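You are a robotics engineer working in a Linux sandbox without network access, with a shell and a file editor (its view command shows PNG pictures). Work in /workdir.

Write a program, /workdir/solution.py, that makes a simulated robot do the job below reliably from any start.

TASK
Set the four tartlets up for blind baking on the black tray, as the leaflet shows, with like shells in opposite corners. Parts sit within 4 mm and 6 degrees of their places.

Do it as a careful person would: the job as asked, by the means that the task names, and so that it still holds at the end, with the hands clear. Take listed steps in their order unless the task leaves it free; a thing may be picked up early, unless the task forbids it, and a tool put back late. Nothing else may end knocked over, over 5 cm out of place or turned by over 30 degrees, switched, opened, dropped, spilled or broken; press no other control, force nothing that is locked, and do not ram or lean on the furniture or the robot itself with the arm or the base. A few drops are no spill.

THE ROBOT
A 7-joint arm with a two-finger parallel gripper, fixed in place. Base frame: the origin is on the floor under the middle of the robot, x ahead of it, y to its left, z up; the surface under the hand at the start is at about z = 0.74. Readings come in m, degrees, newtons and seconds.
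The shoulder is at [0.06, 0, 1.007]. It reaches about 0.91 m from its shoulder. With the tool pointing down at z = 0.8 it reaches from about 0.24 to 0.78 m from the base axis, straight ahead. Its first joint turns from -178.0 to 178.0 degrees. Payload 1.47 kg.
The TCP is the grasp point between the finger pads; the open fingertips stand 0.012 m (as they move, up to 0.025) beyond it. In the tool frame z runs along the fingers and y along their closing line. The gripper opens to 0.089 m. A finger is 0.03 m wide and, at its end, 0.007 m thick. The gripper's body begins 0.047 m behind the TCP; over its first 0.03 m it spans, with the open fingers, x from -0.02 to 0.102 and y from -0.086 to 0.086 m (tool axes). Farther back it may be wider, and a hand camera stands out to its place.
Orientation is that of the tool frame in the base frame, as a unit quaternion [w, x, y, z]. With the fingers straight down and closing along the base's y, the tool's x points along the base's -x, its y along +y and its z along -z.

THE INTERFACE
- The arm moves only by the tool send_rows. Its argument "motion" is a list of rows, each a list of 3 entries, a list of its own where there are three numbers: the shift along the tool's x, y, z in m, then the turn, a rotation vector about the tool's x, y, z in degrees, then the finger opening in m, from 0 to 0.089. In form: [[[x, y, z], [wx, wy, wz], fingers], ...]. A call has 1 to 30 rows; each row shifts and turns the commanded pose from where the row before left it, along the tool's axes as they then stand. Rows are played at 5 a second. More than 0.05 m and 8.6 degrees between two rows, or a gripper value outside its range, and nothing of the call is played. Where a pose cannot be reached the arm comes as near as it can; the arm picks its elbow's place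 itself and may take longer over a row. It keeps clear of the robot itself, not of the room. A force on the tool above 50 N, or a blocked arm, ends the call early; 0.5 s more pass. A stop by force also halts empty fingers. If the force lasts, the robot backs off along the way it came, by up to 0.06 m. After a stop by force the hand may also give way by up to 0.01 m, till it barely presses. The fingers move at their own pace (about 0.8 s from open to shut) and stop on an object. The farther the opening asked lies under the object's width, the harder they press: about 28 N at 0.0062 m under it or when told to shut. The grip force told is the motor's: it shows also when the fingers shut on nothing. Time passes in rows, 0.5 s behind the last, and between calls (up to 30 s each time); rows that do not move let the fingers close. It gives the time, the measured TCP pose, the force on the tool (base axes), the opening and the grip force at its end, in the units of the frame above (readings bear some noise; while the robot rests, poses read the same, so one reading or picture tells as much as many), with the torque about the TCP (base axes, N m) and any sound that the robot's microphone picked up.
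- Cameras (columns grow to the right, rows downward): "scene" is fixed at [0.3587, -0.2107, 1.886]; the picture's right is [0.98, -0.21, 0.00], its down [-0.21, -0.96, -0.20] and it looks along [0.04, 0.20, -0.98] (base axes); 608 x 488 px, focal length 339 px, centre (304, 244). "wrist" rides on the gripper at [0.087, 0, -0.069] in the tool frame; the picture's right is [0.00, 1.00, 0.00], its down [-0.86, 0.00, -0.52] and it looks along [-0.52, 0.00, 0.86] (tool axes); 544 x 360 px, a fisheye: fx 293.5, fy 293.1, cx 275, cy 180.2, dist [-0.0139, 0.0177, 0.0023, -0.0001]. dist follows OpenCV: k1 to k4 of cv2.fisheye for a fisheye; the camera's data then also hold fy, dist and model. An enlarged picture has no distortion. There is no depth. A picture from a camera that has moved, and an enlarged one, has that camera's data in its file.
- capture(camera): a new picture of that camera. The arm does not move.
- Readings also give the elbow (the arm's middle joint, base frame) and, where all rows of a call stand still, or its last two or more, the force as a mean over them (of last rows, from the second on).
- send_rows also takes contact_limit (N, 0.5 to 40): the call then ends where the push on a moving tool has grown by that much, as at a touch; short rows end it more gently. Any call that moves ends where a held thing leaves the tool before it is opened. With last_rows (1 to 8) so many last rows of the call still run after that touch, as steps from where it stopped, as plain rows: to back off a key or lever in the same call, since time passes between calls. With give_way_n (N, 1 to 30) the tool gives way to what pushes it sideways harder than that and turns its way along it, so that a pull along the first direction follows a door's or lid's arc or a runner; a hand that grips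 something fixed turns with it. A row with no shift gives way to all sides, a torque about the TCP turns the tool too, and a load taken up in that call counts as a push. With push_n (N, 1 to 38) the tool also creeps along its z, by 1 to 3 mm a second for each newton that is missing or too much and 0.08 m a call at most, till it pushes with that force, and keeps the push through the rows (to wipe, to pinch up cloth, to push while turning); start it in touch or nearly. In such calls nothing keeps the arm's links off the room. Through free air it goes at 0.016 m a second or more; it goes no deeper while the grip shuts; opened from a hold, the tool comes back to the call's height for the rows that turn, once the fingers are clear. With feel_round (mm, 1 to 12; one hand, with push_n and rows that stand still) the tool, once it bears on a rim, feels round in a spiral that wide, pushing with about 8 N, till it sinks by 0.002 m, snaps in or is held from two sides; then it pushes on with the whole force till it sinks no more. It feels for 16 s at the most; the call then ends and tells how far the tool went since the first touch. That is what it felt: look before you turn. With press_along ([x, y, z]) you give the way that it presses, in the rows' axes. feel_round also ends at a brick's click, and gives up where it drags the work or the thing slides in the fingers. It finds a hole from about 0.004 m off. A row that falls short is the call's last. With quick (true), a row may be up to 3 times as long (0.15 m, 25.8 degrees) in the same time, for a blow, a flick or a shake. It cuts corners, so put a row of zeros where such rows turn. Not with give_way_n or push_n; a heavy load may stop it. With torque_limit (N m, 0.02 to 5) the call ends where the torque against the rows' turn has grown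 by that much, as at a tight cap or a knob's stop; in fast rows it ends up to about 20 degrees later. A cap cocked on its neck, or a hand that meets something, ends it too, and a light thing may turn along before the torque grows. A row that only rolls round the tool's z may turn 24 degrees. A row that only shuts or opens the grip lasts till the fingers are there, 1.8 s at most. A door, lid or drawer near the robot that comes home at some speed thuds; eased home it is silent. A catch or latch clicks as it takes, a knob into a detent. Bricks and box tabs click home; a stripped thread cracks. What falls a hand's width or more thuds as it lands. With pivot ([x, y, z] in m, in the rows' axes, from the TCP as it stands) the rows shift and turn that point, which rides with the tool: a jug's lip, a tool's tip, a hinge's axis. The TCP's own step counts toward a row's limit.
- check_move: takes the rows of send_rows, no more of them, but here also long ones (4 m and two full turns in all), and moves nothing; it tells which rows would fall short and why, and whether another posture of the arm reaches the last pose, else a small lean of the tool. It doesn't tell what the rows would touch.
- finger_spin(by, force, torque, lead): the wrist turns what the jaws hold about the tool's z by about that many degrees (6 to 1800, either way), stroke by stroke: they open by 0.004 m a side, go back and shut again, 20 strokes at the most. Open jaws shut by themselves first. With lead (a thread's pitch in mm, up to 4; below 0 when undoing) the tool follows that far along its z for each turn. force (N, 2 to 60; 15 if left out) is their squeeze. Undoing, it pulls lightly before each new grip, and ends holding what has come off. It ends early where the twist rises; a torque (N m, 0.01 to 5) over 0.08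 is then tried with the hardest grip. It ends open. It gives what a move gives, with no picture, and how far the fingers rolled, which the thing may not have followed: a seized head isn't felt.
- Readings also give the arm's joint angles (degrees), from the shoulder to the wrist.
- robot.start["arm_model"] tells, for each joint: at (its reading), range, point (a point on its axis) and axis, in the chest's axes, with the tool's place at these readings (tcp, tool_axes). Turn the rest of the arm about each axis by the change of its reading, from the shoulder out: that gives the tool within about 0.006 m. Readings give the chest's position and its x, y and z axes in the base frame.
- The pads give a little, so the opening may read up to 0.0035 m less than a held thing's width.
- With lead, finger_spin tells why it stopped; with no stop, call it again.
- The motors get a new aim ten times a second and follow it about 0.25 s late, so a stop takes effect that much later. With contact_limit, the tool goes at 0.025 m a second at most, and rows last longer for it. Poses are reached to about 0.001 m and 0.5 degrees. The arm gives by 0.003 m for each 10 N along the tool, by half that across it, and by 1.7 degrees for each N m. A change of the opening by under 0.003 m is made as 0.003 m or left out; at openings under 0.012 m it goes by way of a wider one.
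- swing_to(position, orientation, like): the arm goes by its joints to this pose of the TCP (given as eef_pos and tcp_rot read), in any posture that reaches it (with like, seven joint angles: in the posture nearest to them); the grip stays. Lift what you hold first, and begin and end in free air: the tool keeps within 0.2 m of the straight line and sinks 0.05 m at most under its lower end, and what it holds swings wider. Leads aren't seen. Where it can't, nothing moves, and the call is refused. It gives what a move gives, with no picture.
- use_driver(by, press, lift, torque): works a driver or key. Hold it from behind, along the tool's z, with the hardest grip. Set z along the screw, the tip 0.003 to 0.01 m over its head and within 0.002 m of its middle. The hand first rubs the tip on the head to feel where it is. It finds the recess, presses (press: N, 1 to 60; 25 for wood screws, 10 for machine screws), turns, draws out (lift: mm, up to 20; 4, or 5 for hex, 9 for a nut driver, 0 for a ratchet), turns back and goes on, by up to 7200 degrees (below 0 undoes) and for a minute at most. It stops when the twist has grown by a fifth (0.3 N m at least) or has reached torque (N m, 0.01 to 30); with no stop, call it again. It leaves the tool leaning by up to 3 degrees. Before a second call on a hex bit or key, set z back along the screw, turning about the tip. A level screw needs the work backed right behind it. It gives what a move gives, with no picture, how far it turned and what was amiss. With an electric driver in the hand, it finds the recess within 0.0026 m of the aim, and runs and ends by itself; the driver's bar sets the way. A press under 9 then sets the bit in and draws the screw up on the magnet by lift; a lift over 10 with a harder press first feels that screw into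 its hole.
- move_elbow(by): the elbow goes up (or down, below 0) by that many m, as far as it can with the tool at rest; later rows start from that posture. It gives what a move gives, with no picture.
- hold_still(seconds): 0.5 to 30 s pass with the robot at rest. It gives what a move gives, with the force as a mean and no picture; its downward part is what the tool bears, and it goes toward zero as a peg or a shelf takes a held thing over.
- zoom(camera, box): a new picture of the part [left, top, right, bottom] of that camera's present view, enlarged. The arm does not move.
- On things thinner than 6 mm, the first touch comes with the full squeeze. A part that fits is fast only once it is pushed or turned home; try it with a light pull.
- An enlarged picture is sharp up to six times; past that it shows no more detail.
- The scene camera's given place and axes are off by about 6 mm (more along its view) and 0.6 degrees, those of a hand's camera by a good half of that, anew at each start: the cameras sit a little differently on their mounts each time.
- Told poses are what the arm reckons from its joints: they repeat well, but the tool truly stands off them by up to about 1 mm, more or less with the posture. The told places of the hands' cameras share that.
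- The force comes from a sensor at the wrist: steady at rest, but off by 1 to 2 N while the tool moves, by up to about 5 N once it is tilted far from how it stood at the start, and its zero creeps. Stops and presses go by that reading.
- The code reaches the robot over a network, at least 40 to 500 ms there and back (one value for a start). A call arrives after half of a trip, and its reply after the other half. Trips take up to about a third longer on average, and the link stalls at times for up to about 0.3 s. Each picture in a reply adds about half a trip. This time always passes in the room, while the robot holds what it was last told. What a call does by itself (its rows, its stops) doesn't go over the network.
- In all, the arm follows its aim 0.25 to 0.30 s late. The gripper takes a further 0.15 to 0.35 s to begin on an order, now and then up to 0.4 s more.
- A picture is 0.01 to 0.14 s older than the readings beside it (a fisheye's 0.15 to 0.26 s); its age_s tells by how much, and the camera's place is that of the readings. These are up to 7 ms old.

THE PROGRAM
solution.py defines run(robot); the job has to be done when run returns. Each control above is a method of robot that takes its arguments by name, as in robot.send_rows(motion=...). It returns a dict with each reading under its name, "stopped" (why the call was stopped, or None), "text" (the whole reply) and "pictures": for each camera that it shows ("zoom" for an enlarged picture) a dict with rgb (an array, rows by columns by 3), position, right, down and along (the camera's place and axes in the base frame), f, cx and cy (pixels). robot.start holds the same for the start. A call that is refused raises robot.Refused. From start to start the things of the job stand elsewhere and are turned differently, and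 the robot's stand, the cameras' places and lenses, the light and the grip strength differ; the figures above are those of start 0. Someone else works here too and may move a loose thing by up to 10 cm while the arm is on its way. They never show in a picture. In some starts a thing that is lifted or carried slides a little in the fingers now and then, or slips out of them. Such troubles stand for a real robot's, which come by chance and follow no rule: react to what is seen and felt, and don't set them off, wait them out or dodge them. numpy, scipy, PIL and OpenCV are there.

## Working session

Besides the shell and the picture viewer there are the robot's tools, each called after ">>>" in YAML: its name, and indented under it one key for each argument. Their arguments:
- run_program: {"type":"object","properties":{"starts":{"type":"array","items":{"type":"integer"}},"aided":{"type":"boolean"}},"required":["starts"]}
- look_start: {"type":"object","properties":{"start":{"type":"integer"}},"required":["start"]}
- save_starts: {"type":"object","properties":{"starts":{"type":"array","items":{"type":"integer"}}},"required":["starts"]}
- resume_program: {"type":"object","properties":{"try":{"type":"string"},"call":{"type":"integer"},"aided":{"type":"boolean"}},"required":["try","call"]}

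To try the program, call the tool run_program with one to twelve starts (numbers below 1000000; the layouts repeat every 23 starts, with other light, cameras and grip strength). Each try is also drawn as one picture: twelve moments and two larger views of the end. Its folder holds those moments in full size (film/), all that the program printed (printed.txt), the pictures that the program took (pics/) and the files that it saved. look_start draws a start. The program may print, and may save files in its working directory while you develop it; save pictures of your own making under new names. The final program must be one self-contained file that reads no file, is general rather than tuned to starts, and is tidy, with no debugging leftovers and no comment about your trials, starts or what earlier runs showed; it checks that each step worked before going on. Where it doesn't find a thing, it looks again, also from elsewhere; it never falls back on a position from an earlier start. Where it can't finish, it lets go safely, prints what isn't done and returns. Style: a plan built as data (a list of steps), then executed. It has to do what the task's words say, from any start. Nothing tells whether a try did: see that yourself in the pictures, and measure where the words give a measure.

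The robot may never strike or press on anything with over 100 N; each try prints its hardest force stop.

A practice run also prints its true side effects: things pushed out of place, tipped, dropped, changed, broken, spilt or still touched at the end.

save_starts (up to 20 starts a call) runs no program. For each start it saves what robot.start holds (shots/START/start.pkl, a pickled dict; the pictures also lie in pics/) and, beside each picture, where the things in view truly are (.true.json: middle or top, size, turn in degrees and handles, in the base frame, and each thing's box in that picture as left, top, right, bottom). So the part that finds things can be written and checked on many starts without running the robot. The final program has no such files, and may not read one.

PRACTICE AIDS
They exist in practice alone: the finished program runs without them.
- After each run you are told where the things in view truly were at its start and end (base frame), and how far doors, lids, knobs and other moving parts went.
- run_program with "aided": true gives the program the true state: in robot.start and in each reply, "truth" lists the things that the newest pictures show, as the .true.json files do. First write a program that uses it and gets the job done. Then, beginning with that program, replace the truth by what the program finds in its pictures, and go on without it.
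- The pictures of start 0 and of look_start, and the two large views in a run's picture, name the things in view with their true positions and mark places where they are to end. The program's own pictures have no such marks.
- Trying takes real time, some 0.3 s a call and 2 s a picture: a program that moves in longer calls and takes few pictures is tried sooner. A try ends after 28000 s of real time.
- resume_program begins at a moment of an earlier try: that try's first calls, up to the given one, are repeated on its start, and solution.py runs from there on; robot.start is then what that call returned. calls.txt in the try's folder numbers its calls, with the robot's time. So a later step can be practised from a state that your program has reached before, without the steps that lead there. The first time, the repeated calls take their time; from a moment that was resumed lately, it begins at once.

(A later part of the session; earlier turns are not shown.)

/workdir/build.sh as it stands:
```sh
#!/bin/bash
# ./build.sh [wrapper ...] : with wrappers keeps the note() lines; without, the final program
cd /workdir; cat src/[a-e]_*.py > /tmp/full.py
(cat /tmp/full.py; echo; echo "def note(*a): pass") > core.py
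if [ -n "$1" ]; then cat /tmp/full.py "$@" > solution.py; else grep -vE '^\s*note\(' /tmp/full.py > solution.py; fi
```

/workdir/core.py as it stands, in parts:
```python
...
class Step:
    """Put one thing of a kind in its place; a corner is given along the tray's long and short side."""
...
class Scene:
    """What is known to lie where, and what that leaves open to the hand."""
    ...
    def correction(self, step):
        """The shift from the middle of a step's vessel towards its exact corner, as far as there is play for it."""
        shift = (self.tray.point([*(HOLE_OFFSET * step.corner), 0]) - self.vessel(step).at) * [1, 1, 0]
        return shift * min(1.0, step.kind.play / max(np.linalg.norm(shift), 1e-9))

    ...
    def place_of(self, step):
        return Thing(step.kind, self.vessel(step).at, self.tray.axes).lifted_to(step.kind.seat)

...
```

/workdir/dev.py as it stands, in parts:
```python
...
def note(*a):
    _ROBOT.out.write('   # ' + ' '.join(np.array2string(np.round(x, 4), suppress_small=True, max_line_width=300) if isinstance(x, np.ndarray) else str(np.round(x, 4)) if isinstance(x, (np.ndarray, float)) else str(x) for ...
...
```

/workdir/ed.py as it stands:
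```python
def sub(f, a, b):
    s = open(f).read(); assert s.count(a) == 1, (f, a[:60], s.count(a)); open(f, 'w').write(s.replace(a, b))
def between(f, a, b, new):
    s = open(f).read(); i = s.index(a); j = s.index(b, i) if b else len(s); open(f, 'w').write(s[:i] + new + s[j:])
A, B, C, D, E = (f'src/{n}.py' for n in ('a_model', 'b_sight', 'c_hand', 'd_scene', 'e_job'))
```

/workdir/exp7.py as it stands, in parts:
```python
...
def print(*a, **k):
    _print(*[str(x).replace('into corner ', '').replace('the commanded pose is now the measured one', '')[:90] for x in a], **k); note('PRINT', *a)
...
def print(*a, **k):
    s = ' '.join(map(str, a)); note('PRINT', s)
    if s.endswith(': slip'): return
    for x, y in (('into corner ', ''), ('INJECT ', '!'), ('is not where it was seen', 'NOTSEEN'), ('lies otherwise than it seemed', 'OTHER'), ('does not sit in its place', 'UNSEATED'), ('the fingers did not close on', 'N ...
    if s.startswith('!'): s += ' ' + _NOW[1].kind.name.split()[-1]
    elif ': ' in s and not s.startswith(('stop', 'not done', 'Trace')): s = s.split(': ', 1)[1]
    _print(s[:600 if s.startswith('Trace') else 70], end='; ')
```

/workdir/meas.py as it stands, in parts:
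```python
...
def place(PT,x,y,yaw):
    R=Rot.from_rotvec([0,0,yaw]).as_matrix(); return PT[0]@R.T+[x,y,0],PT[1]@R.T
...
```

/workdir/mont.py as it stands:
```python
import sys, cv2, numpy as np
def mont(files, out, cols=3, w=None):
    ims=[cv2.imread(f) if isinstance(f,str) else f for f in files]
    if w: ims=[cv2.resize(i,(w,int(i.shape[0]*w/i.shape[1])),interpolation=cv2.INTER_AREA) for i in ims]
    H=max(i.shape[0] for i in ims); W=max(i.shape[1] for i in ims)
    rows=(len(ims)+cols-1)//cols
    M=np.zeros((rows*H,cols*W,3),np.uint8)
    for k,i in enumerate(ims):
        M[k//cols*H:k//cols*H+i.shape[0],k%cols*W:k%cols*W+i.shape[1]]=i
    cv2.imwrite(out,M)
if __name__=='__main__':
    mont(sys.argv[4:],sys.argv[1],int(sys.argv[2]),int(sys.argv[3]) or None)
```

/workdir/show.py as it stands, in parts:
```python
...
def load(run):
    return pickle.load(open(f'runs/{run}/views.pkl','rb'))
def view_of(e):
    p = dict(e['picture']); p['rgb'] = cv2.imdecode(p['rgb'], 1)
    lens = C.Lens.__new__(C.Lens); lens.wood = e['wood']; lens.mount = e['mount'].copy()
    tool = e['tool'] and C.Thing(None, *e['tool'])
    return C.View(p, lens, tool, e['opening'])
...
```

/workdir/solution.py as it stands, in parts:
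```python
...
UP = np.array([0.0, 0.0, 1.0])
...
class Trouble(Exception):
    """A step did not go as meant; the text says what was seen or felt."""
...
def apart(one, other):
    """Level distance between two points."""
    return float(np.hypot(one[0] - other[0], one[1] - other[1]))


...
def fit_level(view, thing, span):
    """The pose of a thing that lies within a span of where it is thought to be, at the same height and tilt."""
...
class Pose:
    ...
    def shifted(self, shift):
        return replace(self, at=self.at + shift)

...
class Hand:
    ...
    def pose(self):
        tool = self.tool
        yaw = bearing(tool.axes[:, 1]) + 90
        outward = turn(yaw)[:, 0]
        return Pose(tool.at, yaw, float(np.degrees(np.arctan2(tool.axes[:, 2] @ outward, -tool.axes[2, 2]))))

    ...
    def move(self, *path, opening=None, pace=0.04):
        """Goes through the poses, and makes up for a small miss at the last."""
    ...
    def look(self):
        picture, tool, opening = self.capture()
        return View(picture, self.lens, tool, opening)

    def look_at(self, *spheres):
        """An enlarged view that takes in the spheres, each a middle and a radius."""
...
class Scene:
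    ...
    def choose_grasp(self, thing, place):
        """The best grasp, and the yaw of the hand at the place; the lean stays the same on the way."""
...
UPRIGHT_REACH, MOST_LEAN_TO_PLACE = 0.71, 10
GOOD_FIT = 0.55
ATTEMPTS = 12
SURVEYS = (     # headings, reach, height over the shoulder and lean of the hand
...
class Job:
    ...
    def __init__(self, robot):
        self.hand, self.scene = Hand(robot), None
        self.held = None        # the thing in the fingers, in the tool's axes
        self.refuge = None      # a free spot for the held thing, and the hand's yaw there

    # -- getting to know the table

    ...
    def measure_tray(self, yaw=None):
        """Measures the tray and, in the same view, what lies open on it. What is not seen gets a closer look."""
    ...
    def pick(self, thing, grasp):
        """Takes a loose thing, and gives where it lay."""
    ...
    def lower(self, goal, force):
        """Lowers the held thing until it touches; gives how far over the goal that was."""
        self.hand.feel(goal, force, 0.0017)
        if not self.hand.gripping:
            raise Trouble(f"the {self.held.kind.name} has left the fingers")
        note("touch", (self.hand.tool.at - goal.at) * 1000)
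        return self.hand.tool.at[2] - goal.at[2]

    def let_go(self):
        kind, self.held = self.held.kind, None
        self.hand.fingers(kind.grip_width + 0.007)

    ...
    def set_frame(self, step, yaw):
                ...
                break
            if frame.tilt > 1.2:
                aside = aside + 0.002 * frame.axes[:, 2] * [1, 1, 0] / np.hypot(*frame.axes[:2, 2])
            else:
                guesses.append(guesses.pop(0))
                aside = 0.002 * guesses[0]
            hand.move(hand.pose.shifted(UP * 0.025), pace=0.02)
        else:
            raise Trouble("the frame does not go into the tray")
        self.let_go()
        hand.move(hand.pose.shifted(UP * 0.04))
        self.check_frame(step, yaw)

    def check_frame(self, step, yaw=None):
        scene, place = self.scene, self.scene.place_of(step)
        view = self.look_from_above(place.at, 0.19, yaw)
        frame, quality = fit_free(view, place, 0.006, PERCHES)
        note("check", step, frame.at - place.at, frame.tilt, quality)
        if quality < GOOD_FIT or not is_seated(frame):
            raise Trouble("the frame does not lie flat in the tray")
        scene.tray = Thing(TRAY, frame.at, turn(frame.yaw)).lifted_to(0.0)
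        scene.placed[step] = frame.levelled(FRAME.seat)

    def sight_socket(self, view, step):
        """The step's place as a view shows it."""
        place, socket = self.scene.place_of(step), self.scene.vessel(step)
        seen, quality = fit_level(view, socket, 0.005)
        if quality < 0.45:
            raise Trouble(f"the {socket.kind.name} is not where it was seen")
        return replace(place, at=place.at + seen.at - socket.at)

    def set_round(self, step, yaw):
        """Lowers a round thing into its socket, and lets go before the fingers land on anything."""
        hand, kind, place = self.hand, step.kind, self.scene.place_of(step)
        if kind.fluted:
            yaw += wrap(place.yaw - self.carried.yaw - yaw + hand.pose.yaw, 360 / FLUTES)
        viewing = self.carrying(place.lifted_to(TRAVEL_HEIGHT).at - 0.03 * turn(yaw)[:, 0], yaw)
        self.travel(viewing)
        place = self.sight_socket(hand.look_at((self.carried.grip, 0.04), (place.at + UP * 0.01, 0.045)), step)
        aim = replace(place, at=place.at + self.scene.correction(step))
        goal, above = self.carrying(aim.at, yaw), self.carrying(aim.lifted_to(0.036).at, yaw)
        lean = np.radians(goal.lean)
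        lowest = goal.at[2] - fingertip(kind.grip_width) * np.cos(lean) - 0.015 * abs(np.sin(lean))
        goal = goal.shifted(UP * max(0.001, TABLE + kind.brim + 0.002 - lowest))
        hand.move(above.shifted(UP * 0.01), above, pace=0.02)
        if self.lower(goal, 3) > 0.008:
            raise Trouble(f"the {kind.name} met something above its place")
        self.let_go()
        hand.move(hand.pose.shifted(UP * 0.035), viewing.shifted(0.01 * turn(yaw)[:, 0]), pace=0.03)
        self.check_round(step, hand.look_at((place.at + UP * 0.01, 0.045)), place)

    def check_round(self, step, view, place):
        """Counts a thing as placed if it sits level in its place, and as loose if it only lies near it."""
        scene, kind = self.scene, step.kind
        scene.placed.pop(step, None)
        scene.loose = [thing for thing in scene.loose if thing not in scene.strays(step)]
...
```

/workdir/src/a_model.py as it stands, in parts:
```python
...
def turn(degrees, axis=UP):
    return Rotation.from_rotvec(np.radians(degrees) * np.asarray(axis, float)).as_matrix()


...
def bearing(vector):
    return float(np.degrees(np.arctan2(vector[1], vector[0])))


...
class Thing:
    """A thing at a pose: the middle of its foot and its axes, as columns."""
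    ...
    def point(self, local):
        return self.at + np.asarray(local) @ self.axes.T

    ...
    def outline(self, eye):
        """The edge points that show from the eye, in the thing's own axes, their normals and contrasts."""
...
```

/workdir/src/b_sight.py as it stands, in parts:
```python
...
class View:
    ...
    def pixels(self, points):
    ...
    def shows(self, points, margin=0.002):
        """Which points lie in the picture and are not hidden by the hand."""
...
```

```bash
cd /workdir && cat > tops.py <<'EOF'
import re, glob, sys, numpy as np
def tops(d):
    o={}
    for l in open(d+'/trace.txt'):
        m=re.match(r'\s*# top (.*?) into (?:corner (\(.*?\))|the tray) \[(.*?)\]',l)
        if m: o[m[1].split()[-1],m[2]]=np.array(m[3].split(),float)
    return o
if __name__=='__main__':
  R={}
  for d in sorted(sum((glob.glob('runs/'+p) for p in sys.argv[1:]),[])):
    o=tops(d); line=d[5:]+' frame %s'%o.get(('frame',None),np.zeros(2)).round(1)
    for k,p,play in (('tin','frame',1),('shell','tin',1),('weight','shell',1.2)):
        es=[]
        for (kk,c),v in o.items():
            par=o.get((p,None if p=='frame' else c))
            if kk==k and par is not None:
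                corr=-par*min(1,play/max(np.hypot(*par),1e-9)); R.setdefault(k,[]).append(np.r_[corr,v-par,np.hypot(*v)]); es.append(v-par-corr)
        if es: line+=' | %s bias %s sd %.1f max %.1f'%(k,np.mean(es,0).round(1),np.std(es,0).mean(),max(np.hypot(*v) for (kk,c),v in o.items() if kk==k))
    print(line)
  for k,v in R.items():
    v=np.array(v); c,r=v[:,:2].ravel(),v[:,2:4].ravel(); g=c@r/(c@c)
    print(k,'gain %.2f resid %.2f'%(g,np.std(r-g*c)),'vs parent',np.percentile(np.hypot(*v[:,2:4].T),[50,90,100]).round(1),'vs tray',np.percentile(v[:,4],[50,90,100]).round(1))
EOF
python tops.py '026*' '027*'
```

```text
026_start96 frame [ 0.2 -0.1] | tin bias [-0.2 -0.2] sd 0.7 max 1.8 | shell bias [ 0.3 -1. ] sd 0.4 max 1.4 | weight bias [-0.3 -0.1] sd 0.7 max 1.5
026_start97 frame [0.3 0.4] | tin bias [0.8 0.2] sd 0.7 max 1.7 | shell bias [ 0.1 -0.7] sd 0.6 max 1.6 | weight bias [0.9 0. ] sd 0.5 max 1.9
026_start98 frame [-0.   0.6] | tin bias [-1.1 -0.3] sd 0.2 max 1.5
026_start99 frame [0.4 0.5] | tin bias [-0.   0.1] sd 0.4 max 0.9 | shell bias [-0.2 -0.2] sd 0.6 max 1.2 | weight bias [-0.6  0.3] sd 0.6 max 1.8
027_start100 frame [-0.1 -0.2] | tin bias [-0.7 -0.7] sd 0.6 max 1.9 | shell bias [-1.1 -0.4] sd 0.5 max 2.2 | weight bias [-0.4  0.4] sd 0.8 max 1.6
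027_start101 frame [0.3 0.5] | tin bias [0.8 0. ] sd 0.7 max 1.6 | shell bias [ 0. -1.] sd 0.6 max 2.0 | weight bias [ 0.8 -0.3] sd 0.9 max 2.0
027_start102 frame [-0.4  0.3] | tin bias [-0.2 -0.2] sd 0.3 max 0.8 | shell bias [-0.4 -0.3] sd 0.5 max 1.1 | weight bias [ 0.4 -0.1] sd 0.8 max 1.9
027_start103 frame [-0.3 -0.4] | tin bias [-0.6 -0.9] sd 0.7 max 2.1 | shell bias [-1.1 -0.6] sd 0.6 max 3.2 | weight bias [-0.8  0.4] sd 0.9 max 2.8
027_start115 frame [-1.8 -0.4] | tin bias [-1.3 -0.4] sd 0.7 max 3.3 | shell bias [-1.3 -0.3] sd 0.6 max 4.1 | weight bias [-1.8  0.4] sd 1.0 max 4.3
027_start116 frame [0.4 0.9] | tin bias [0.4 0.6] sd 0.6 max 1.5 | shell bias [-0.  -0.7] sd 0.7 max 1.8 | weight bias [ 1.  -0.7] sd 1.2 max 3.5
027_start117 frame [0.4 0.6] | tin bias [-0.2  0.3] sd 0.3 max 0.8 | shell bias [-0.2  0.3] sd 0.7 max 1.6 | weight bias [-0.5 -0.1] sd 0.6 max 1.2
027_start118 frame [ 1.  -0.5] | tin bias [0.5 0.1] sd 0.3 max 0.9 | shell bias [ 0.3 -1. ] sd 0.3 max 1.7 | weight bias [ 0.2 -0.4] sd 0.3 max 1.5
tin gain 0.27 resid 0.68 vs parent [0.9 1.5 2. ] vs tray [0.9 1.8 3.3]
shell gain 0.55 resid 0.70 vs parent [1.2 1.7 2.3] vs tray [1.1 2.2 4.1]
weight gain 0.59 resid 1.01 vs parent [1.  2.7 3.6] vs tray [1.1 2.7 4.3]
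```

```bash
cd /workdir && cat > gain.py <<'EOF'
import re, glob, sys, pickle, io, numpy as np, core as C
class U(pickle.Unpickler):
    def persistent_load(s,k): return getattr(C,k)
def scene(blob):
    d=U(io.BytesIO(blob)).load(); sc=C.Scene.__new__(C.Scene); sc.tray,sc.rail,sc.leaflet=(C.Thing(*t) for t in d['fixed'])
    sc.loose=[C.Thing(*t) for t in d['loose']]; sc.placed={C.Step(k,c):C.Thing(*t) for k,c,t in d['placed']}; return sc
R={}
for d in sorted(sum((glob.glob('runs/'+p) for p in sys.argv[1:]),[])):
    S=pickle.load(open(d+'/states.pkl','rb')); sc=None; touch=None
    for l in open(d+'/trace.txt'):
        if m:=re.match(r'\s*# state at call (\d+)',l): sc=scene(S[int(m[1])]); touch=None
        if m:=re.match(r'\s*# touch \[(.*?)\]',l): touch=np.array(m[1].split(),float)
        if (m:=re.match(r'\s*# check (.*? into corner \(.*?\)) \[(.*?)\] (\S+)',l)) and touch is not None and float(m[3])==0:
            step=next(s for s in C.PLAN if str(s)==m[1])
            if step in sc.placed: continue
            A=C.turn(C.bearing(sc.place_of(step).at-C.SHOULDER))[:2,:2]
            R.setdefault(step.kind.name.split()[-1],[]).append((d[-3:],sc.correction(step)[:2]@A*1000,touch[:2]@A,np.array(m[2].split(),float)[:2]@A)); touch=None
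for k,v in R.items():
    runs=np.array([x[0] for x in v]); c,t,r=(np.array([x[i] for x in v]) for i in (1,2,3))
    for a,name in enumerate(('radial','side')):
        X=np.c_[c[:,a],t[:,a],np.ones(len(c))]; b=np.linalg.lstsq(X,r[:,a],rcond=None)[0]; res=r[:,a]-X@b
        rb=np.array([res[runs==x].mean() for x in runs])
        print(f"{k:7s}{name:7s} n={len(c)} gain corr {b[0]:.2f} (sd {c[:,a].std():.2f}) gain arm-miss {b[1]:.2f} (sd {t[:,a].std():.2f}) const {b[2]:.2f} per-run sd {rb.std():.2f} rest {(res-rb).std():.2f}")
EOF
python gain.py '024*' '026*' '027*'
```

```text
tin    radial  n=70 gain corr 0.86 (sd 0.55) gain arm-miss 0.69 (sd 0.40) const 0.15 per-run sd 0.37 rest 0.33
tin    side    n=70 gain corr 0.70 (sd 0.54) gain arm-miss 0.64 (sd 0.35) const -0.22 per-run sd 0.50 rest 0.29
bottom radial  n=68 gain corr 0.00 (sd 0.00) gain arm-miss 0.19 (sd 0.33) const -0.44 per-run sd 0.25 rest 0.40
bottom side    n=68 gain corr 0.00 (sd 0.00) gain arm-miss 0.72 (sd 0.33) const -0.06 per-run sd 0.27 rest 0.59
shell  radial  n=68 gain corr 0.83 (sd 0.51) gain arm-miss 0.71 (sd 0.34) const -0.18 per-run sd 0.27 rest 0.33
shell  side    n=68 gain corr 0.52 (sd 0.62) gain arm-miss 0.83 (sd 0.39) const -0.10 per-run sd 0.35 rest 0.29
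weight radial  n=62 gain corr 0.45 (sd 0.61) gain arm-miss 0.61 (sd 0.41) const -0.15 per-run sd 0.28 rest 0.25
weight side    n=62 gain corr 0.42 (sd 0.66) gain arm-miss 0.57 (sd 0.33) const 0.14 per-run sd 0.38 rest 0.26
```

```bash
cd /workdir && cat >> gain.py <<'EOF'
B={}
for k,v in R.items():
    for run,c,t,r in v: B.setdefault(run,{}).setdefault(k,[]).append(r-0.8*c-0.7*t)
for run,b in B.items():
    if len(b)==4: print(run,*[f"{k} {np.mean(v,0).round(1)}" for k,v in b.items()])
full=[b for b in B.values() if len(b)==4]
for k in ('bottom','shell','weight'):
    print(k,'corr with tin',[round(np.corrcoef([np.mean(b['tin'],0)[a] for b in full],[np.mean(b[k],0)[a] for b in full])[0,1],2) for a in (0,1)])
EOF
python gain.py '024*' '026*' '027*' | tail -20; grep -nE "touch|perch|# free|check frame|# tray" runs/027_start115/trace.txt | head -12 | cut -c1-150
```

```text
t75 tin [ 0.1 -0.7] bottom [-0.9 -0.1] shell [-0.4 -0.7] weight [-0.2 -0.6]
t76 tin [-0.1 -0.2] bottom [-0.5  0.1] shell [-0.1 -0.4] weight [-0.3 -0. ]
t77 tin [-0.3  0.1] bottom [-0.7  0.1] shell [0.1 0.3] weight [-0.   0.3]
t78 tin [-0.5  0.2] bottom [-0.4 -0.5] shell [0.  0.3] weight [0.3 0.7]
t79 tin [-0.2 -0.6] bottom [-0.9  0.2] shell [-0.4 -0.4] weight [-0.8 -0.4]
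t80 tin [ 0.2 -0.7] bottom [-0.5 -0.2] shell [-0.6 -0.3] weight [-0.4 -0.3]
t96 tin [0.7 0. ] bottom [-0.   0.2] shell [0.3 0. ] weight [0.5 0.2]
t97 tin [-0.2  0.5] bottom [-0.2 -0.3] shell [-0.1  0.5] weight [0.  0.8]
t99 tin [ 0.2 -0.5] bottom [-0.8  0.2] shell [-0.1 -0.3] weight [-0.1 -0.3]
100 tin [ 0.9 -0.6] bottom [-0.6 -0.5] shell [-0.3 -0.5] weight [-0.2 -0.5]
101 tin [0.  0.4] bottom [-0.2 -0. ] shell [-0.1  0.4] weight [0.4 0.5]
102 tin [ 0.  -0.4] bottom [-0.7 -0.4] shell [-0.6 -0.2] weight [-0.1 -0.6]
103 tin [ 0.6 -0.7] bottom [-0.6  0.3] shell [-0.5 -0.4] weight [-0.8 -0.2]
115 tin [ 0.6 -1.1] bottom [-0.6  0.1] shell [-0.3 -1.2] weight [-0.1 -0.9]
116 tin [0.2 0.8] bottom [-0.5  0.4] shell [0.3 0.4] weight [0.3 0.7]
117 tin [-0.1 -0.3] bottom [-0.4 -0.4] shell [-0.3 -0.2] weight [-0.2 -0.2]
118 tin [0.4 0.2] bottom [-0.4 -0. ] shell [ 0.2 -0.2] weight [0.4 0.3]
bottom corr with tin [np.float64(0.15), np.float64(0.01)]
shell corr with tin [np.float64(-0.03), np.float64(0.92)]
weight corr with tin [np.float64(-0.03), np.float64(0.94)]
75:   # tray [0.5987 0.0584 0.7409] 1.0
81:   # free 12 frame [0.6644 0.3908 0.7406] yaw 19.7 tilt 0.4 q 0.70
89:   # free 13 frame [0.5997 0.057  0.7799] yaw -85.7 tilt 0.1 q 0.91
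92:   # touch [-0.0038 -0.4419  5.3384]
95:   # free 14 frame [0.5991 0.0594 0.7496] yaw -86.3 tilt 2.0 q 0.74
96:   # perch [0.5991 0.0594 0.7496] 1.9743 [ 0.0029 -0.0343]
100:   # free 15 frame [0.5987 0.0601 0.7741] yaw -86.1 tilt 2.7 q 0.96
103:   # touch [0.3651 0.0707 1.1348]
109:   # free 16 frame [0.5984 0.0558 0.7451] yaw 94.0 tilt 0.4 q 0.70
110:   # check frame into the tray [-0.0003 -0.0026  0.0011] 0.412 0.695
121:   # tray [0.5988 0.0581 0.7402] 1.0
141:   # touch [0.1074 0.2438 0.7002]
```

```bash
cd /workdir && cp -r src tmp/src_v6 && cat > /tmp/e3.py <<'EOF'
from ed import *
sub(E, '''        self.refuge = None      # a free spot for the held thing, and the hand's yaw there
''', '''        self.refuge = None      # a free spot for the held thing, and the hand's yaw there
        self.drifts = [0.0]     # how far along the closing line things have ended from where they were aimed
''')
sub(E, '''        else:
            raise Trouble("the frame does not go into the tray")
        self.let_go()
        hand.move(hand.pose.shifted(UP * 0.04))
        self.check_frame(step, yaw)
''', '''        else:
            raise Trouble("the frame does not go into the tray")
        self.release_frame(step, yaw)
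        self.centre_frame(step, yaw)

    def centre_frame(self, step, yaw):
        """Shifts the frame to the middle of the tray, just off its floor, since every corner shares its offset."""
        hand, scene = self.hand, self.scene
        for _ in range(2):
            self.measure_tray(yaw)
            frame = scene.placed[step]
            if apart(frame.at, scene.tray.at) < FRAME_OFF_CENTRE:
                return
            grasp, _ = scene.choose_grasp(frame, frame)
            scene.loose.append(scene.placed.pop(step))
            middle = self.pick(frame, grasp).at + scene.tray.at - frame.at
            gripped, _ = fit_level(hand.look(), self.carried, 0.003)
            goal = hand.pose.shifted((middle - gripped.at) * [1, 1, 0])
            hand.move(hand.pose.shifted(UP * 0.002), goal.shifted(UP * 0.002), pace=0.002)
            self.lower(goal, 4)
            self.release_frame(step, yaw)

    def release_frame(self, step, yaw):
        self.let_go()
        self.hand.move(self.hand.pose.shifted(UP * 0.04))
        self.check_frame(step, yaw)
''')
sub(E, '''GOOD_FIT = 0.55
''', '''FRAME_OFF_CENTRE = 0.001    # from here on the frame is shifted in the tray
GOOD_FIT = 0.55
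''')
sub(E, '''        aim = replace(place, at=place.at + self.scene.correction(step))
''', '''        across, drift = turn(yaw)[:, 1], np.clip(np.mean(self.drifts), -0.0012, 0.0012)
        aim = replace(place, at=place.at + self.scene.correction(step) - drift * across)
''')
sub(E, '''        self.check_round(step, hand.look_at((place.at + UP * 0.01, 0.045)), place)

''', '''        self.check_round(step, hand.look_at((place.at + UP * 0.01, 0.045)), place)
        if kind.play:
            self.drifts.append((self.scene.placed[step].at - aim.at) @ across)
        note("drift", np.mean(self.drifts) * 1000)

''')
EOF
PYTHONPATH=. python /tmp/e3.py
printf 'FRAME_OFF_CENTRE = 0.0006\n' > cfg2.py; ./build.sh dev.py cfg2.py && python -c "import ast;ast.parse(open('solution.py').read())"; awk 'length>120{print FILENAME": "FNR": "length}' src/*.py
```

```text
(no output)
```

>>> run_program:
  starts: [115,116,103,118]

```text
start 115: the program ran to its end; ended at 700 s after 290 calls; force stops 0; side effects: none; picture: runs/028_start115/film.png
truly, at the start (base frame, m): baking tray middle [0.599, 0.057, 0.749], turned -86.0 degrees; tin frame middle [0.664, 0.392, 0.76], turned -160.0 degrees; fluted tin middle [0.427, 0.19, 0.749], turned -101.0 degrees; fluted tin middle [0.452, 0.306, 0.749], turned -19.0 degrees; fluted tin middle [0.46, 0.526, 0.749], turned -111.0 degrees; fluted tin middle [0.427, 0.093, 0.749], turned -97.0 degrees; loose bottom middle [0.456, -0.043, 0.755], turned -89.0 degrees; loose bottom middle [0.457, -0.119, 0.755], turned -89.0 degrees; loose bottom middle [0.457, -0.195, 0.755], turned -89.0 degrees; loose bottom middle [0.458, -0.271, 0.755], turned -89.0 degrees; plain tartlet shell middle [0.594, -0.157,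 0.749], turned -87.0 degrees; cocoa tartlet shell middle [0.559, -0.34, 0.749], turned -88.0 degrees; cocoa tartlet shell middle [0.555, -0.456, 0.749], turned -133.0 degrees; plain tartlet shell middle [0.45, -0.369, 0.749], turned 80.0 degrees; pie weight middle [0.746, -0.06, 0.757], turned -103.0 degrees; pie weight middle [0.535, -0.252, 0.757], turned -86.0 degrees
truly, at the end (base frame, m): baking tray middle [0.599, 0.058, 0.749], turned -86.0 degrees; tin frame middle [0.6, 0.06, 0.764], turned 94.0 degrees; fluted tin middle [0.564, 0.005, 0.753], turned -121.0 degrees; fluted tin middle [0.646, 0.01, 0.753], turned -51.0 degrees; fluted tin middle [0.638, 0.113, 0.753], turned -159.0 degrees; fluted tin middle [0.556, 0.108, 0.753], turned -122.0 degrees; loose bottom middle [0.556, 0.108, 0.747], turned 3.0 degrees; loose bottom middle [0.564, 0.006, 0.747], turned -10.0 degrees; loose bottom middle [0.646, 0.009, 0.747], turned -12.0 degrees; plain tartlet shell middle [0.638, 0.113, 0.756], turned -68.0 degrees; cocoa tartlet shell middle [0.555, 0.109, 0.756], turned -52.0 degrees; cocoa tartlet shell middle [0.645, 0.009, 0.756], turned -86.0 degrees; plain tartlet shell middle [0.563, 0.004, 0.756], turned 130.0 degrees; pie weight middle [0.638, 0.113, 0.768], turned -89.0 degrees; pie weight middle [0.555, 0.107, 0.768], turned -44.0 degrees; pie weight middle [0.562, 0.004, 0.768], turned 54.0 degrees
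tin into corner (-1, -1): the tin is not where it was seen
the four tartlets are set up

start 116: the program ran to its end; ended at 617 s after 299 calls; force stops 0; side effects: none; picture: runs/028_start116/film.png
truly, at the start (base frame, m): baking tray middle [0.571, 0.082, 0.749], turned -90.0 degrees; tin frame middle [0.62, 0.368, 0.76], turned 146.0 degrees; fluted tin middle [0.394, 0.364, 0.749], turned 133.0 degrees; fluted tin middle [0.409, 0.237, 0.749], turned -50.0 degrees; fluted tin middle [0.405, 0.525, 0.749], turned 142.0 degrees; fluted tin middle [0.419, 0.111, 0.749], turned 150.0 degrees; loose bottom middle [0.373, -0.115, 0.755], turned -79.0 degrees; loose bottom middle [0.388, -0.19, 0.755], turned -79.0 degrees; loose bottom middle [0.402, -0.265, 0.755], turned -79.0 degrees; loose bottom middle [0.416, -0.339, 0.755], turned -79.0 degrees; plain tartlet shell middle [0.397, 0.008, 0.749], turned 143.0 degrees; cocoa tartlet shell middle [0.521, -0.188, 0.749], turned 171.0 degrees; cocoa tartlet shell middle [0.496, -0.314, 0.749], turned -99.0 degrees; plain tartlet shell middle [0.633, -0.251, 0.749], turned 85.0 degrees; pie weight middle [0.477, -0.098, 0.757], turned 78.0 degrees; pie weight middle [0.621, -0.135, 0.757], turned 35.0 degrees
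truly, at the end (base frame, m): baking tray middle [0.571, 0.083, 0.749], turned -90.0 degrees; tin frame middle [0.573, 0.083, 0.764], turned 90.0 degrees; fluted tin middle [0.614, 0.032, 0.753], turned 90.0 degrees; fluted tin middle [0.531, 0.031, 0.753], turned -71.0 degrees; fluted tin middle [0.613, 0.134, 0.753], turned 108.0 degrees; fluted tin middle [0.532, 0.135, 0.753], turned 126.0 degrees; loose bottom middle [0.532, 0.031, 0.747], turned -15.0 degrees; loose bottom middle [0.614, 0.032, 0.747], turned -8.0 degrees; loose bottom middle [0.613, 0.135, 0.747], turned -2.0 degrees; plain tartlet shell middle [0.531, 0.03, 0.756], turned 145.0 degrees; cocoa tartlet shell middle [0.532, 0.135, 0.756], turned -163.0 degrees; cocoa tartlet shell middle [0.614, 0.032, 0.756], turned -53.0 degrees; plain tartlet shell middle [0.614, 0.135, 0.756], turned 125.0 degrees; pie weight middle [0.532, 0.137, 0.768], turned 99.0 degrees; pie weight middle [0.531, 0.031, 0.768], turned 51.0 degrees; pie weight middle [0.615, 0.031, 0.768], turned 161.0 degrees
pie weight into corner (1, 1): the pie weight is not where it was seen
the four tartlets are set up

start 103: the program ran to its end; ended at 688 s after 316 calls; force stops 0; side effects: none; picture: runs/028_start103/film.png
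truly, at the start (base frame, m): baking tray middle [0.388, 0.477, 0.749], turned -53.0 degrees; tin frame middle [0.218, 0.662, 0.76], turned -48.0 degrees; fluted tin middle [0.062, 0.588, 0.749], turned 98.0 degrees; fluted tin middle [0.145, 0.477, 0.749], turned -82.0 degrees; fluted tin middle [-0.007, 0.662, 0.749], turned -135.0 degrees; fluted tin middle [0.231, 0.387, 0.749], turned 168.0 degrees; loose bottom middle [0.397, 0.214, 0.755], turned -47.0 degrees; loose bottom middle [0.449, 0.158, 0.755], turned -47.0 degrees; loose bottom middle [0.501, 0.103, 0.755], turned -47.0 degrees; loose bottom middle [0.552, 0.047, 0.755], turned -47.0 degrees; plain tartlet shell middle [0.617, 0.27, 0.749], turned -127.0 degrees; cocoa tartlet shell middle [0.462, 0.282, 0.749], turned -90.0 degrees; cocoa tartlet shell middle [0.691, 0.098, 0.749], turned 16.0 degrees; plain tartlet shell middle [0.585, 0.166, 0.749], turned -9.0 degrees; pie weight middle [0.628, 0.395, 0.757], turned 68.0 degrees; pie weight middle [0.642, 0.017, 0.757], turned -133.0 degrees
truly, at the end (base frame, m): baking tray middle [0.388, 0.477, 0.749], turned -53.0 degrees; tin frame middle [0.388, 0.478, 0.764], turned -53.0 degrees; fluted tin middle [0.453, 0.462, 0.753], turned 38.0 degrees; fluted tin middle [0.387, 0.412, 0.753], turned -108.0 degrees; fluted tin middle [0.39, 0.545, 0.753], turned -179.0 degrees; fluted tin middle [0.325, 0.494, 0.753], turned 127.0 degrees; loose bottom middle [0.325, 0.494, 0.747], turned 29.0 degrees; loose bottom middle [0.388, 0.411, 0.747], turned 38.0 degrees; loose bottom middle [0.452, 0.462, 0.747], turned 15.0 degrees; plain tartlet shell middle [0.39, 0.544, 0.756], turned -88.0 degrees; cocoa tartlet shell middle [0.324, 0.495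, 0.756], turned -88.0 degrees; cocoa tartlet shell middle [0.453, 0.462, 0.756], turned 39.0 degrees; plain tartlet shell middle [0.387, 0.411, 0.756], turned 19.0 degrees; pie weight middle [0.388, 0.411, 0.768], turned 85.0 degrees; pie weight middle [0.325, 0.494, 0.768], turned -73.0 degrees; pie weight middle [0.39, 0.544, 0.768], turned 103.0 degrees
frame into the tray: the fingers did not close on the frame
the four tartlets are set up

start 118: the program ran to its end; ended at 693 s after 283 calls; force stops 0; side effects: none; picture: runs/028_start118/film.png
truly, at the start (base frame, m): baking tray middle [0.602, 0.243, 0.749], turned 89.0 degrees; tin frame middle [0.597, 0.492, 0.76], turned -79.0 degrees; fluted tin middle [0.426, 0.511, 0.749], turned 132.0 degrees; fluted tin middle [0.391, 0.264, 0.749], turned -111.0 degrees; fluted tin middle [0.427, 0.647, 0.749], turned -33.0 degrees; fluted tin middle [0.433, 0.398, 0.749], turned 90.0 degrees; loose bottom middle [0.398, 0.16, 0.755], turned -94.0 degrees; loose bottom middle [0.393, 0.085, 0.755], turned -94.0 degrees; loose bottom middle [0.388, 0.009, 0.755], turned -94.0 degrees; loose bottom middle [0.382, -0.067, 0.755], turned -94.0 degrees; plain tartlet shell middle [0.461, -0.016, 0.749], turned -15.0 degrees; cocoa tartlet shell middle [0.579, -0.083, 0.749], turned 96.0 degrees; cocoa tartlet shell middle [0.396, -0.209, 0.749], turned 4.0 degrees; plain tartlet shell middle [0.703, -0.09, 0.749], turned 63.0 degrees; pie weight middle [0.473, 0.146, 0.757], turned 0.0 degrees; pie weight middle [0.631, 0.022, 0.757], turned 5.0 degrees
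truly, at the end (base frame, m): baking tray middle [0.602, 0.243, 0.749], turned 89.0 degrees; tin frame middle [0.603, 0.243, 0.764], turned -91.0 degrees; fluted tin middle [0.643, 0.191, 0.753], turned 90.0 degrees; fluted tin middle [0.563, 0.295, 0.753], turned -145.0 degrees; fluted tin middle [0.646, 0.294, 0.753], turned -74.0 degrees; fluted tin middle [0.562, 0.191, 0.753], turned 71.0 degrees; loose bottom middle [0.646, 0.295, 0.747], turned -146.0 degrees; loose bottom middle [0.643, 0.191, 0.747], turned -167.0 degrees; loose bottom middle [0.563, 0.295, 0.747], turned -167.0 degrees; plain tartlet shell middle [0.562, 0.193, 0.756], turned 17.0 degrees; cocoa tartlet shell middle [0.644, 0.191, 0.756], turned 106.0 degrees; cocoa tartlet shell middle [0.563, 0.296, 0.756], turned 34.0 degrees; plain tartlet shell middle [0.646, 0.295, 0.756], turned 107.0 degrees; pie weight middle [0.564, 0.295, 0.768], turned 12.0 degrees; pie weight middle [0.644, 0.19, 0.768], turned 21.0 degrees; pie weight middle [0.647, 0.294, 0.768], turned 35.0 degrees
the four tartlets are set up
```

```bash
cd /workdir && python tops.py '028*'; for s in 115 116 103 118; do echo "== $s"; awk '/STEP tin/{exit} 1' runs/028_start$s/trace.txt | grep -E "# (top|touch|tray|examined|TROUBLE|check|fit [0-9]+ frame)|fingers send|move send_rows [0-9]+ +t" | awk '/# touch/{f=1} f' | sed -E 's/ T\[[^]]*\]//; s/q\[[^]]*\]//' | grep -vE "move send|# fit" | cut -c1-110; grep "# drift" runs/028_start$s/trace.txt | tail -1; done
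```

```text
028_start103 frame [0.1 0.5] | tin bias [-0.4  0.3] sd 0.5 max 1.7 | shell bias [0.5 0.3] sd 0.4 max 1.1 | weight bias [-0.4 -0.1] sd 0.8 max 1.9
028_start115 frame [ 0.5 -0.6] | tin bias [-0.2 -1. ] sd 0.8 max 2.0 | shell bias [-0.2  0.3] sd 0.8 max 1.3 | weight bias [-1.3  0.5] sd 1.0 max 2.8
028_start116 frame [-0.2 -0.3] | tin bias [ 0.1 -0.6] sd 0.8 max 1.5 | shell bias [-0.1 -0.9] sd 0.7 max 2.0 | weight bias [ 0.3 -0.3] sd 0.8 max 1.6
028_start118 frame [0.  0.1] | tin bias [0.  0.1] sd 0.6 max 1.1 | shell bias [ 0.9 -0.2] sd 0.6 max 1.5 | weight bias [ 0.4 -0. ] sd 0.5 max 1.4
tin gain 0.17 resid 0.75 vs parent [1.1 1.6 1.8] vs tray [1.1 1.8 2. ]
shell gain 0.93 resid 0.81 vs parent [1.3 2.1 2.2] vs tray [1.  1.8 2. ]
weight gain 0.79 resid 0.95 vs parent [1.2 2.4 3.1] vs tray [1.4 2.  2.8]
== 115
   # touch [-0.3644 -0.5163  1.0599]
43 fingers send_rows 1  t106.1 p[0.5972, 0.059, 0.7869] F[-0.2, 0.2, -0.4] o0.0283 g0.1   
   # check frame into the tray [-0.0002  0.0002  0.0013] 0.5205 0.6875
   # tray [0.5991 0.0581 0.7402] 1.0
   # top frame into the tray [-0.1965  0.9172] 0.6893
   # examined [0.5986 0.0582 0.744 ] 0.0 0.6088
53 fingers send_rows 1  t130.0 p[0.599, 0.058, 0.7878] F[-1.0, 0.5, 2.2] o0.0216 g27.1   
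   # touch [0.7718 0.4733 0.6   ]
58 fingers send_rows 1  t138.7 p[0.6002, 0.0599, 0.7883] F[-0.2, 0.3, -0.2] o0.0283 g0.0   
   # check frame into the tray [0.0007 0.0015 0.0013] 1.0826 0.7083
   # tray [0.5992 0.0592 0.7401] 1.0
   # top frame into the tray [0.3424 0.2086] 0.73
   # drift -0.8347
== 116
   # touch [-0.0376 -0.273   0.3344]
42 fingers send_rows 1  t86.6 p[0.5713, 0.0829, 0.7868] F[0.1, 0.0, -0.3] o0.0287 g0.1   
   # check frame into the tray [-0.0001 -0.0005  0.0004] 0.3024 0.6323
   # tray [0.571  0.0845 0.7395] 1.0
   # top frame into the tray [-0.8592  0.591 ] 0.6257
   # examined [0.5708 0.0838 0.744 ] 0.0 0.6919
52 fingers send_rows 1  t107.4 p[0.571, 0.0837, 0.7876] F[0.1, 0.2, -0.2] o0.0217 g19.3   
   # touch [-0.4364  0.1481  0.6   ]
57 fingers send_rows 1  t113.9 p[0.5713, 0.084, 0.7884] F[0.0, -0.1, -0.6] o0.0287 g0.1   
   # check frame into the tray [0.0001 0.0004 0.0005] 0.6047 0.6288
   # tray [0.5713 0.0844 0.7393] 0.9921
   # top frame into the tray [0.39   0.4626] 0.6066
   # examined [0.5711 0.0849 0.744 ] 0.0 0.7005
67 fingers send_rows 1  t135.1 p[0.5712, 0.0848, 0.7869] F[-0.1, 0.1, 0.0] o0.0217 g22.1   
   # touch [0.0288 0.0765 0.    ]
71 fingers send_rows 1  t140.0 p[0.5723, 0.0836, 0.7874] F[-0.1, 0.0, -0.3] o0.0287 g0.0   
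   # check frame into the tray [-0.0003 -0.      0.0002] 0.2662 0.6177
   # drift 0.7471
== 103
   # touch [-0.0227  0.151   0.9282]
52 fingers send_rows 1  t112.3 p[0.3876, 0.4769, 0.7863] F[-0.5, 0.4, -0.1] o0.0284 g0.2   
   # check frame into the tray [-0.0001 -0.0002  0.0011] 0.3406 0.6384
   # tray [0.3886 0.4773 0.7401] 1.0
   # top frame into the tray [-0.2315  0.7295] 0.6325
   # examined [0.3879 0.4767 0.744 ] 0.0 0.6041
62 fingers send_rows 1  t133.2 p[0.3878, 0.477, 0.7874] F[0.0, 0.2, 0.3] o0.0215 g27.8   
   # touch [-0.2038  0.1455  0.    ]
66 fingers send_rows 1  t138.5 p[0.3873, 0.4777, 0.7874] F[-0.1, 0.4, -0.4] o0.0284 g0.0   
   # check frame into the tray [-0.0008  0.      0.0014] 0.8419 0.6467
   # tray [0.3886 0.4772 0.7401] 1.0
   # top frame into the tray [0.5077 0.9165] 0.6307
   # examined [0.3875 0.4768 0.744 ] 0.0 0.6744
76 fingers send_rows 1  t159.0 p[0.3869, 0.4767, 0.7869] F[-0.3, 0.4, 0.2] o0.0215 g27.6   
   # touch [-0.5628 -0.0577 -0.1   ]
80 fingers send_rows 1  t164.1 p[0.3874, 0.4761, 0.7874] F[0.0, -0.1, 0.0] o0.0284 g0.0   
   # check frame into the tray [-0.0006 -0.0006  0.0011] 0.3807 0.6449
   # drift -0.6981
== 118
   # touch [-0.5143  0.3691  6.1286]
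   # touch [-0.1527  0.4411  0.9573]
46 fingers send_rows 1  t111.1 p[0.6019, 0.2438, 0.7856] F[0.1, 0.0, -0.1] o0.0288 g0.1   
   # check frame into the tray [-0.0023  0.0005  0.0005] 0.2826 0.85
   # tray [0.6047 0.2441 0.7413] 1.0
   # top frame into the tray [0.4165 2.0074] 0.8812
   # examined [0.6025 0.2443 0.744 ] 0.0 0.9184
56 fingers send_rows 1  t132.8 p[0.6024, 0.2442, 0.7877] F[0.0, -0.1, 0.1] o0.0217 g22.0   
   # touch [-0.2504 -0.1603  0.    ]
60 fingers send_rows 1  t139.7 p[0.6044, 0.2433, 0.7878] F[0.0, -0.1, -0.2] o0.0288 g0.0   
   # check frame into the tray [-0.0004 -0.0005  0.0007] 0.0831 0.8255
   # tray [0.6048 0.2441 0.7414] 1.0
   # top frame into the tray [-0.2975  0.2015] 0.9083
   # drift 0.1414
```

```bash
cd /workdir && cat > tbias.py <<'EOF'
import pickle, io, numpy as np, core as C
class U(pickle.Unpickler):
    def persistent_load(s,k): return getattr(C,k)
T={'027_start100':(414,355,[480,349,348,362,424,290,406,421]),'027_start101':(433,412,[498,406,441,349,423,479,368,421]),'027_start102':(330,527,[396,533,340,594,320,463,263,522]),
'027_start103':(388,477,[453,462,389,411,391,545,326,494]),'027_start115':(599,58,[564,2,645,7,637,110,555,106]),'027_start116':(571,82,[612,31,530,32,612,135,531,135]),
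'027_start117':(426,327,[492,317,432,261,420,394,360,337]),'027_start118':(603,243,[644,191,564,297,645,295,562,192]),
'028_start115':(599,58,[564,5,646,10,638,113,556,108]),'028_start116':(571,83,[614,32,531,31,613,134,532,135]),'028_start103':(388,477,[453,462,387,412,390,545,325,494]),'028_start118':(602,243,[643,191,563,295,646,294,562,191]),
'026_start96':(550,-59,[582,-117,502,-102,600,-14,520,-1]),'026_start97':(627,163,[574,202,651,226,682,126,602,103]),'026_start99':(419,462,[437,398,353,460,486,465,401,527])}
E=[]
for r,(x,y,t) in T.items():
    S=pickle.load(open(f'runs/{r}/states.pkl','rb')); d=U(io.BytesIO(S[max(S)])).load()
    tray=d['fixed'][0][1][:2]*1000; tins=np.mean([p[2][1][:2] for p in d['placed'] if p[0] is C.TIN],0)*1000; true=np.reshape(t,(4,2)).mean(0)
    A=C.turn(C.bearing(np.array([x-60,y])))[:2,:2]
    e=[(true-[x,y])@A,(tins-tray)@A,(tray-[x,y])@A,(tins-true)@A]; E.append(e)
    print(r,'true off',e[0].round(1),'seen off',e[1].round(1),'tray err',e[2].round(1),'tins err',e[3].round(1))
E=np.array(E); D=E[:,0]-E[:,1]; print('true-seen mean',D.mean(0).round(2),'sd',D.std(0).round(2),'true off mean',E[:,0].mean(0).round(2))
EOF
python tbias.py
```

```text
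027_start100 true off [ 0.7 -0. ] seen off [ 0.7 -0.7] tray err [0.9 0.4] tins err [ 0.9 -0.3]
027_start101 true off [1.  1.5] seen off [0.  0.8] tray err [-0.1  0.7] tins err [-1.1 -0. ]
027_start102 true off [0.8 0.7] seen off [-0.3 -0.1] tray err [-0.3  0. ] tins err [-1.4 -0.7]
027_start103 true off [ 1.8 -0.9] seen off [ 0.6 -0.9] tray err [ 0.4 -0.5] tins err [-0.8 -0.5]
027_start115 true off [ 1.1 -1.9] seen off [ 0.5 -2.2] tray err [-0.1 -0.1] tins err [-0.7 -0.4]
027_start116 true off [0.4 1.2] seen off [-0.5  0.5] tray err [0.2 1.6] tins err [-0.8  0.9]
027_start117 true off [0.2 0.2] seen off [-0.2 -0.2] tray err [-1.  -0.6] tins err [-1.4 -1. ]
027_start118 true off [1.  0.4] seen off [0.2 0.6] tray err [2.3 0.4] tins err [1.5 0.7]
028_start115 true off [2.1 0.8] seen off [ 1.  -0.3] tray err [0.6 1.1] tins err [-0.5  0. ]
028_start116 true off [ 1.5 -0.2] seen off [0.6 0. ] tray err [0.6 1.1] tins err [-0.3  1.4]
028_start103 true off [1.5 0.1] seen off [-0.4 -0.3] tray err [ 0.1 -0.5] tins err [-1.8 -0.8]
028_start118 true off [ 1.3 -0.8] seen off [-0.1  0.1] tray err [ 2.9 -0.3] tins err [1.5 0.6]
026_start96 true off [0.9 0.6] seen off [ 0.1 -0.2] tray err [2.3 1.7] tins err [1.5 0.9]
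026_start97 true off [0.6 1.1] seen off [-0.2  0.8] tray err [0.  1.2] tins err [-0.8  0.8]
026_start99 true off [0.5 0.1] seen off [-0.1 -0. ] tray err [-0.4  0.4] tins err [-1.   0.3]
true-seen mean [0.89 0.33] sd [0.42 0.5 ] true off mean [1.02 0.19]
```

```bash
cd /workdir && cat > t18.py <<'EOF'
import numpy as np, cv2, core as C, re
from show import load, view_of
rows=[]
for run in ('028_start116','028_start118','027_start102'):
    L=load(run); idx=[i for i,e in enumerate(L) if any(f[0]=='TRAY' for f in e['fits'])]
    tiles=[]
    for i in (idx[0],idx[-4]):
        e=L[i]; v=view_of(e); f=max((f for f in e['fits'] if f[0]=='TRAY' and f[3]==4),key=lambda f:f[4]); t=C.Thing(C.TRAY,f[1],f[2])
        img=np.ascontiguousarray(v.picture['rgb'][...,::-1]); img=cv2.resize(np.uint8(255*(img/255)**.6),None,fx=1,fy=1)
        p=t.point(t.outline(v.eye)[0])
        for (x,y),s in zip(v.pixels(p)[::3],v.shows(p)[::3]):
            if s: img[int(round(y)),int(round(x))]=(0,0,255)
        tiles.append(img)
    rows.append(np.hstack(tiles))
cv2.imwrite('/tmp/m.png',np.vstack(rows))
EOF
python t18.py
```

```text
(no output)
```

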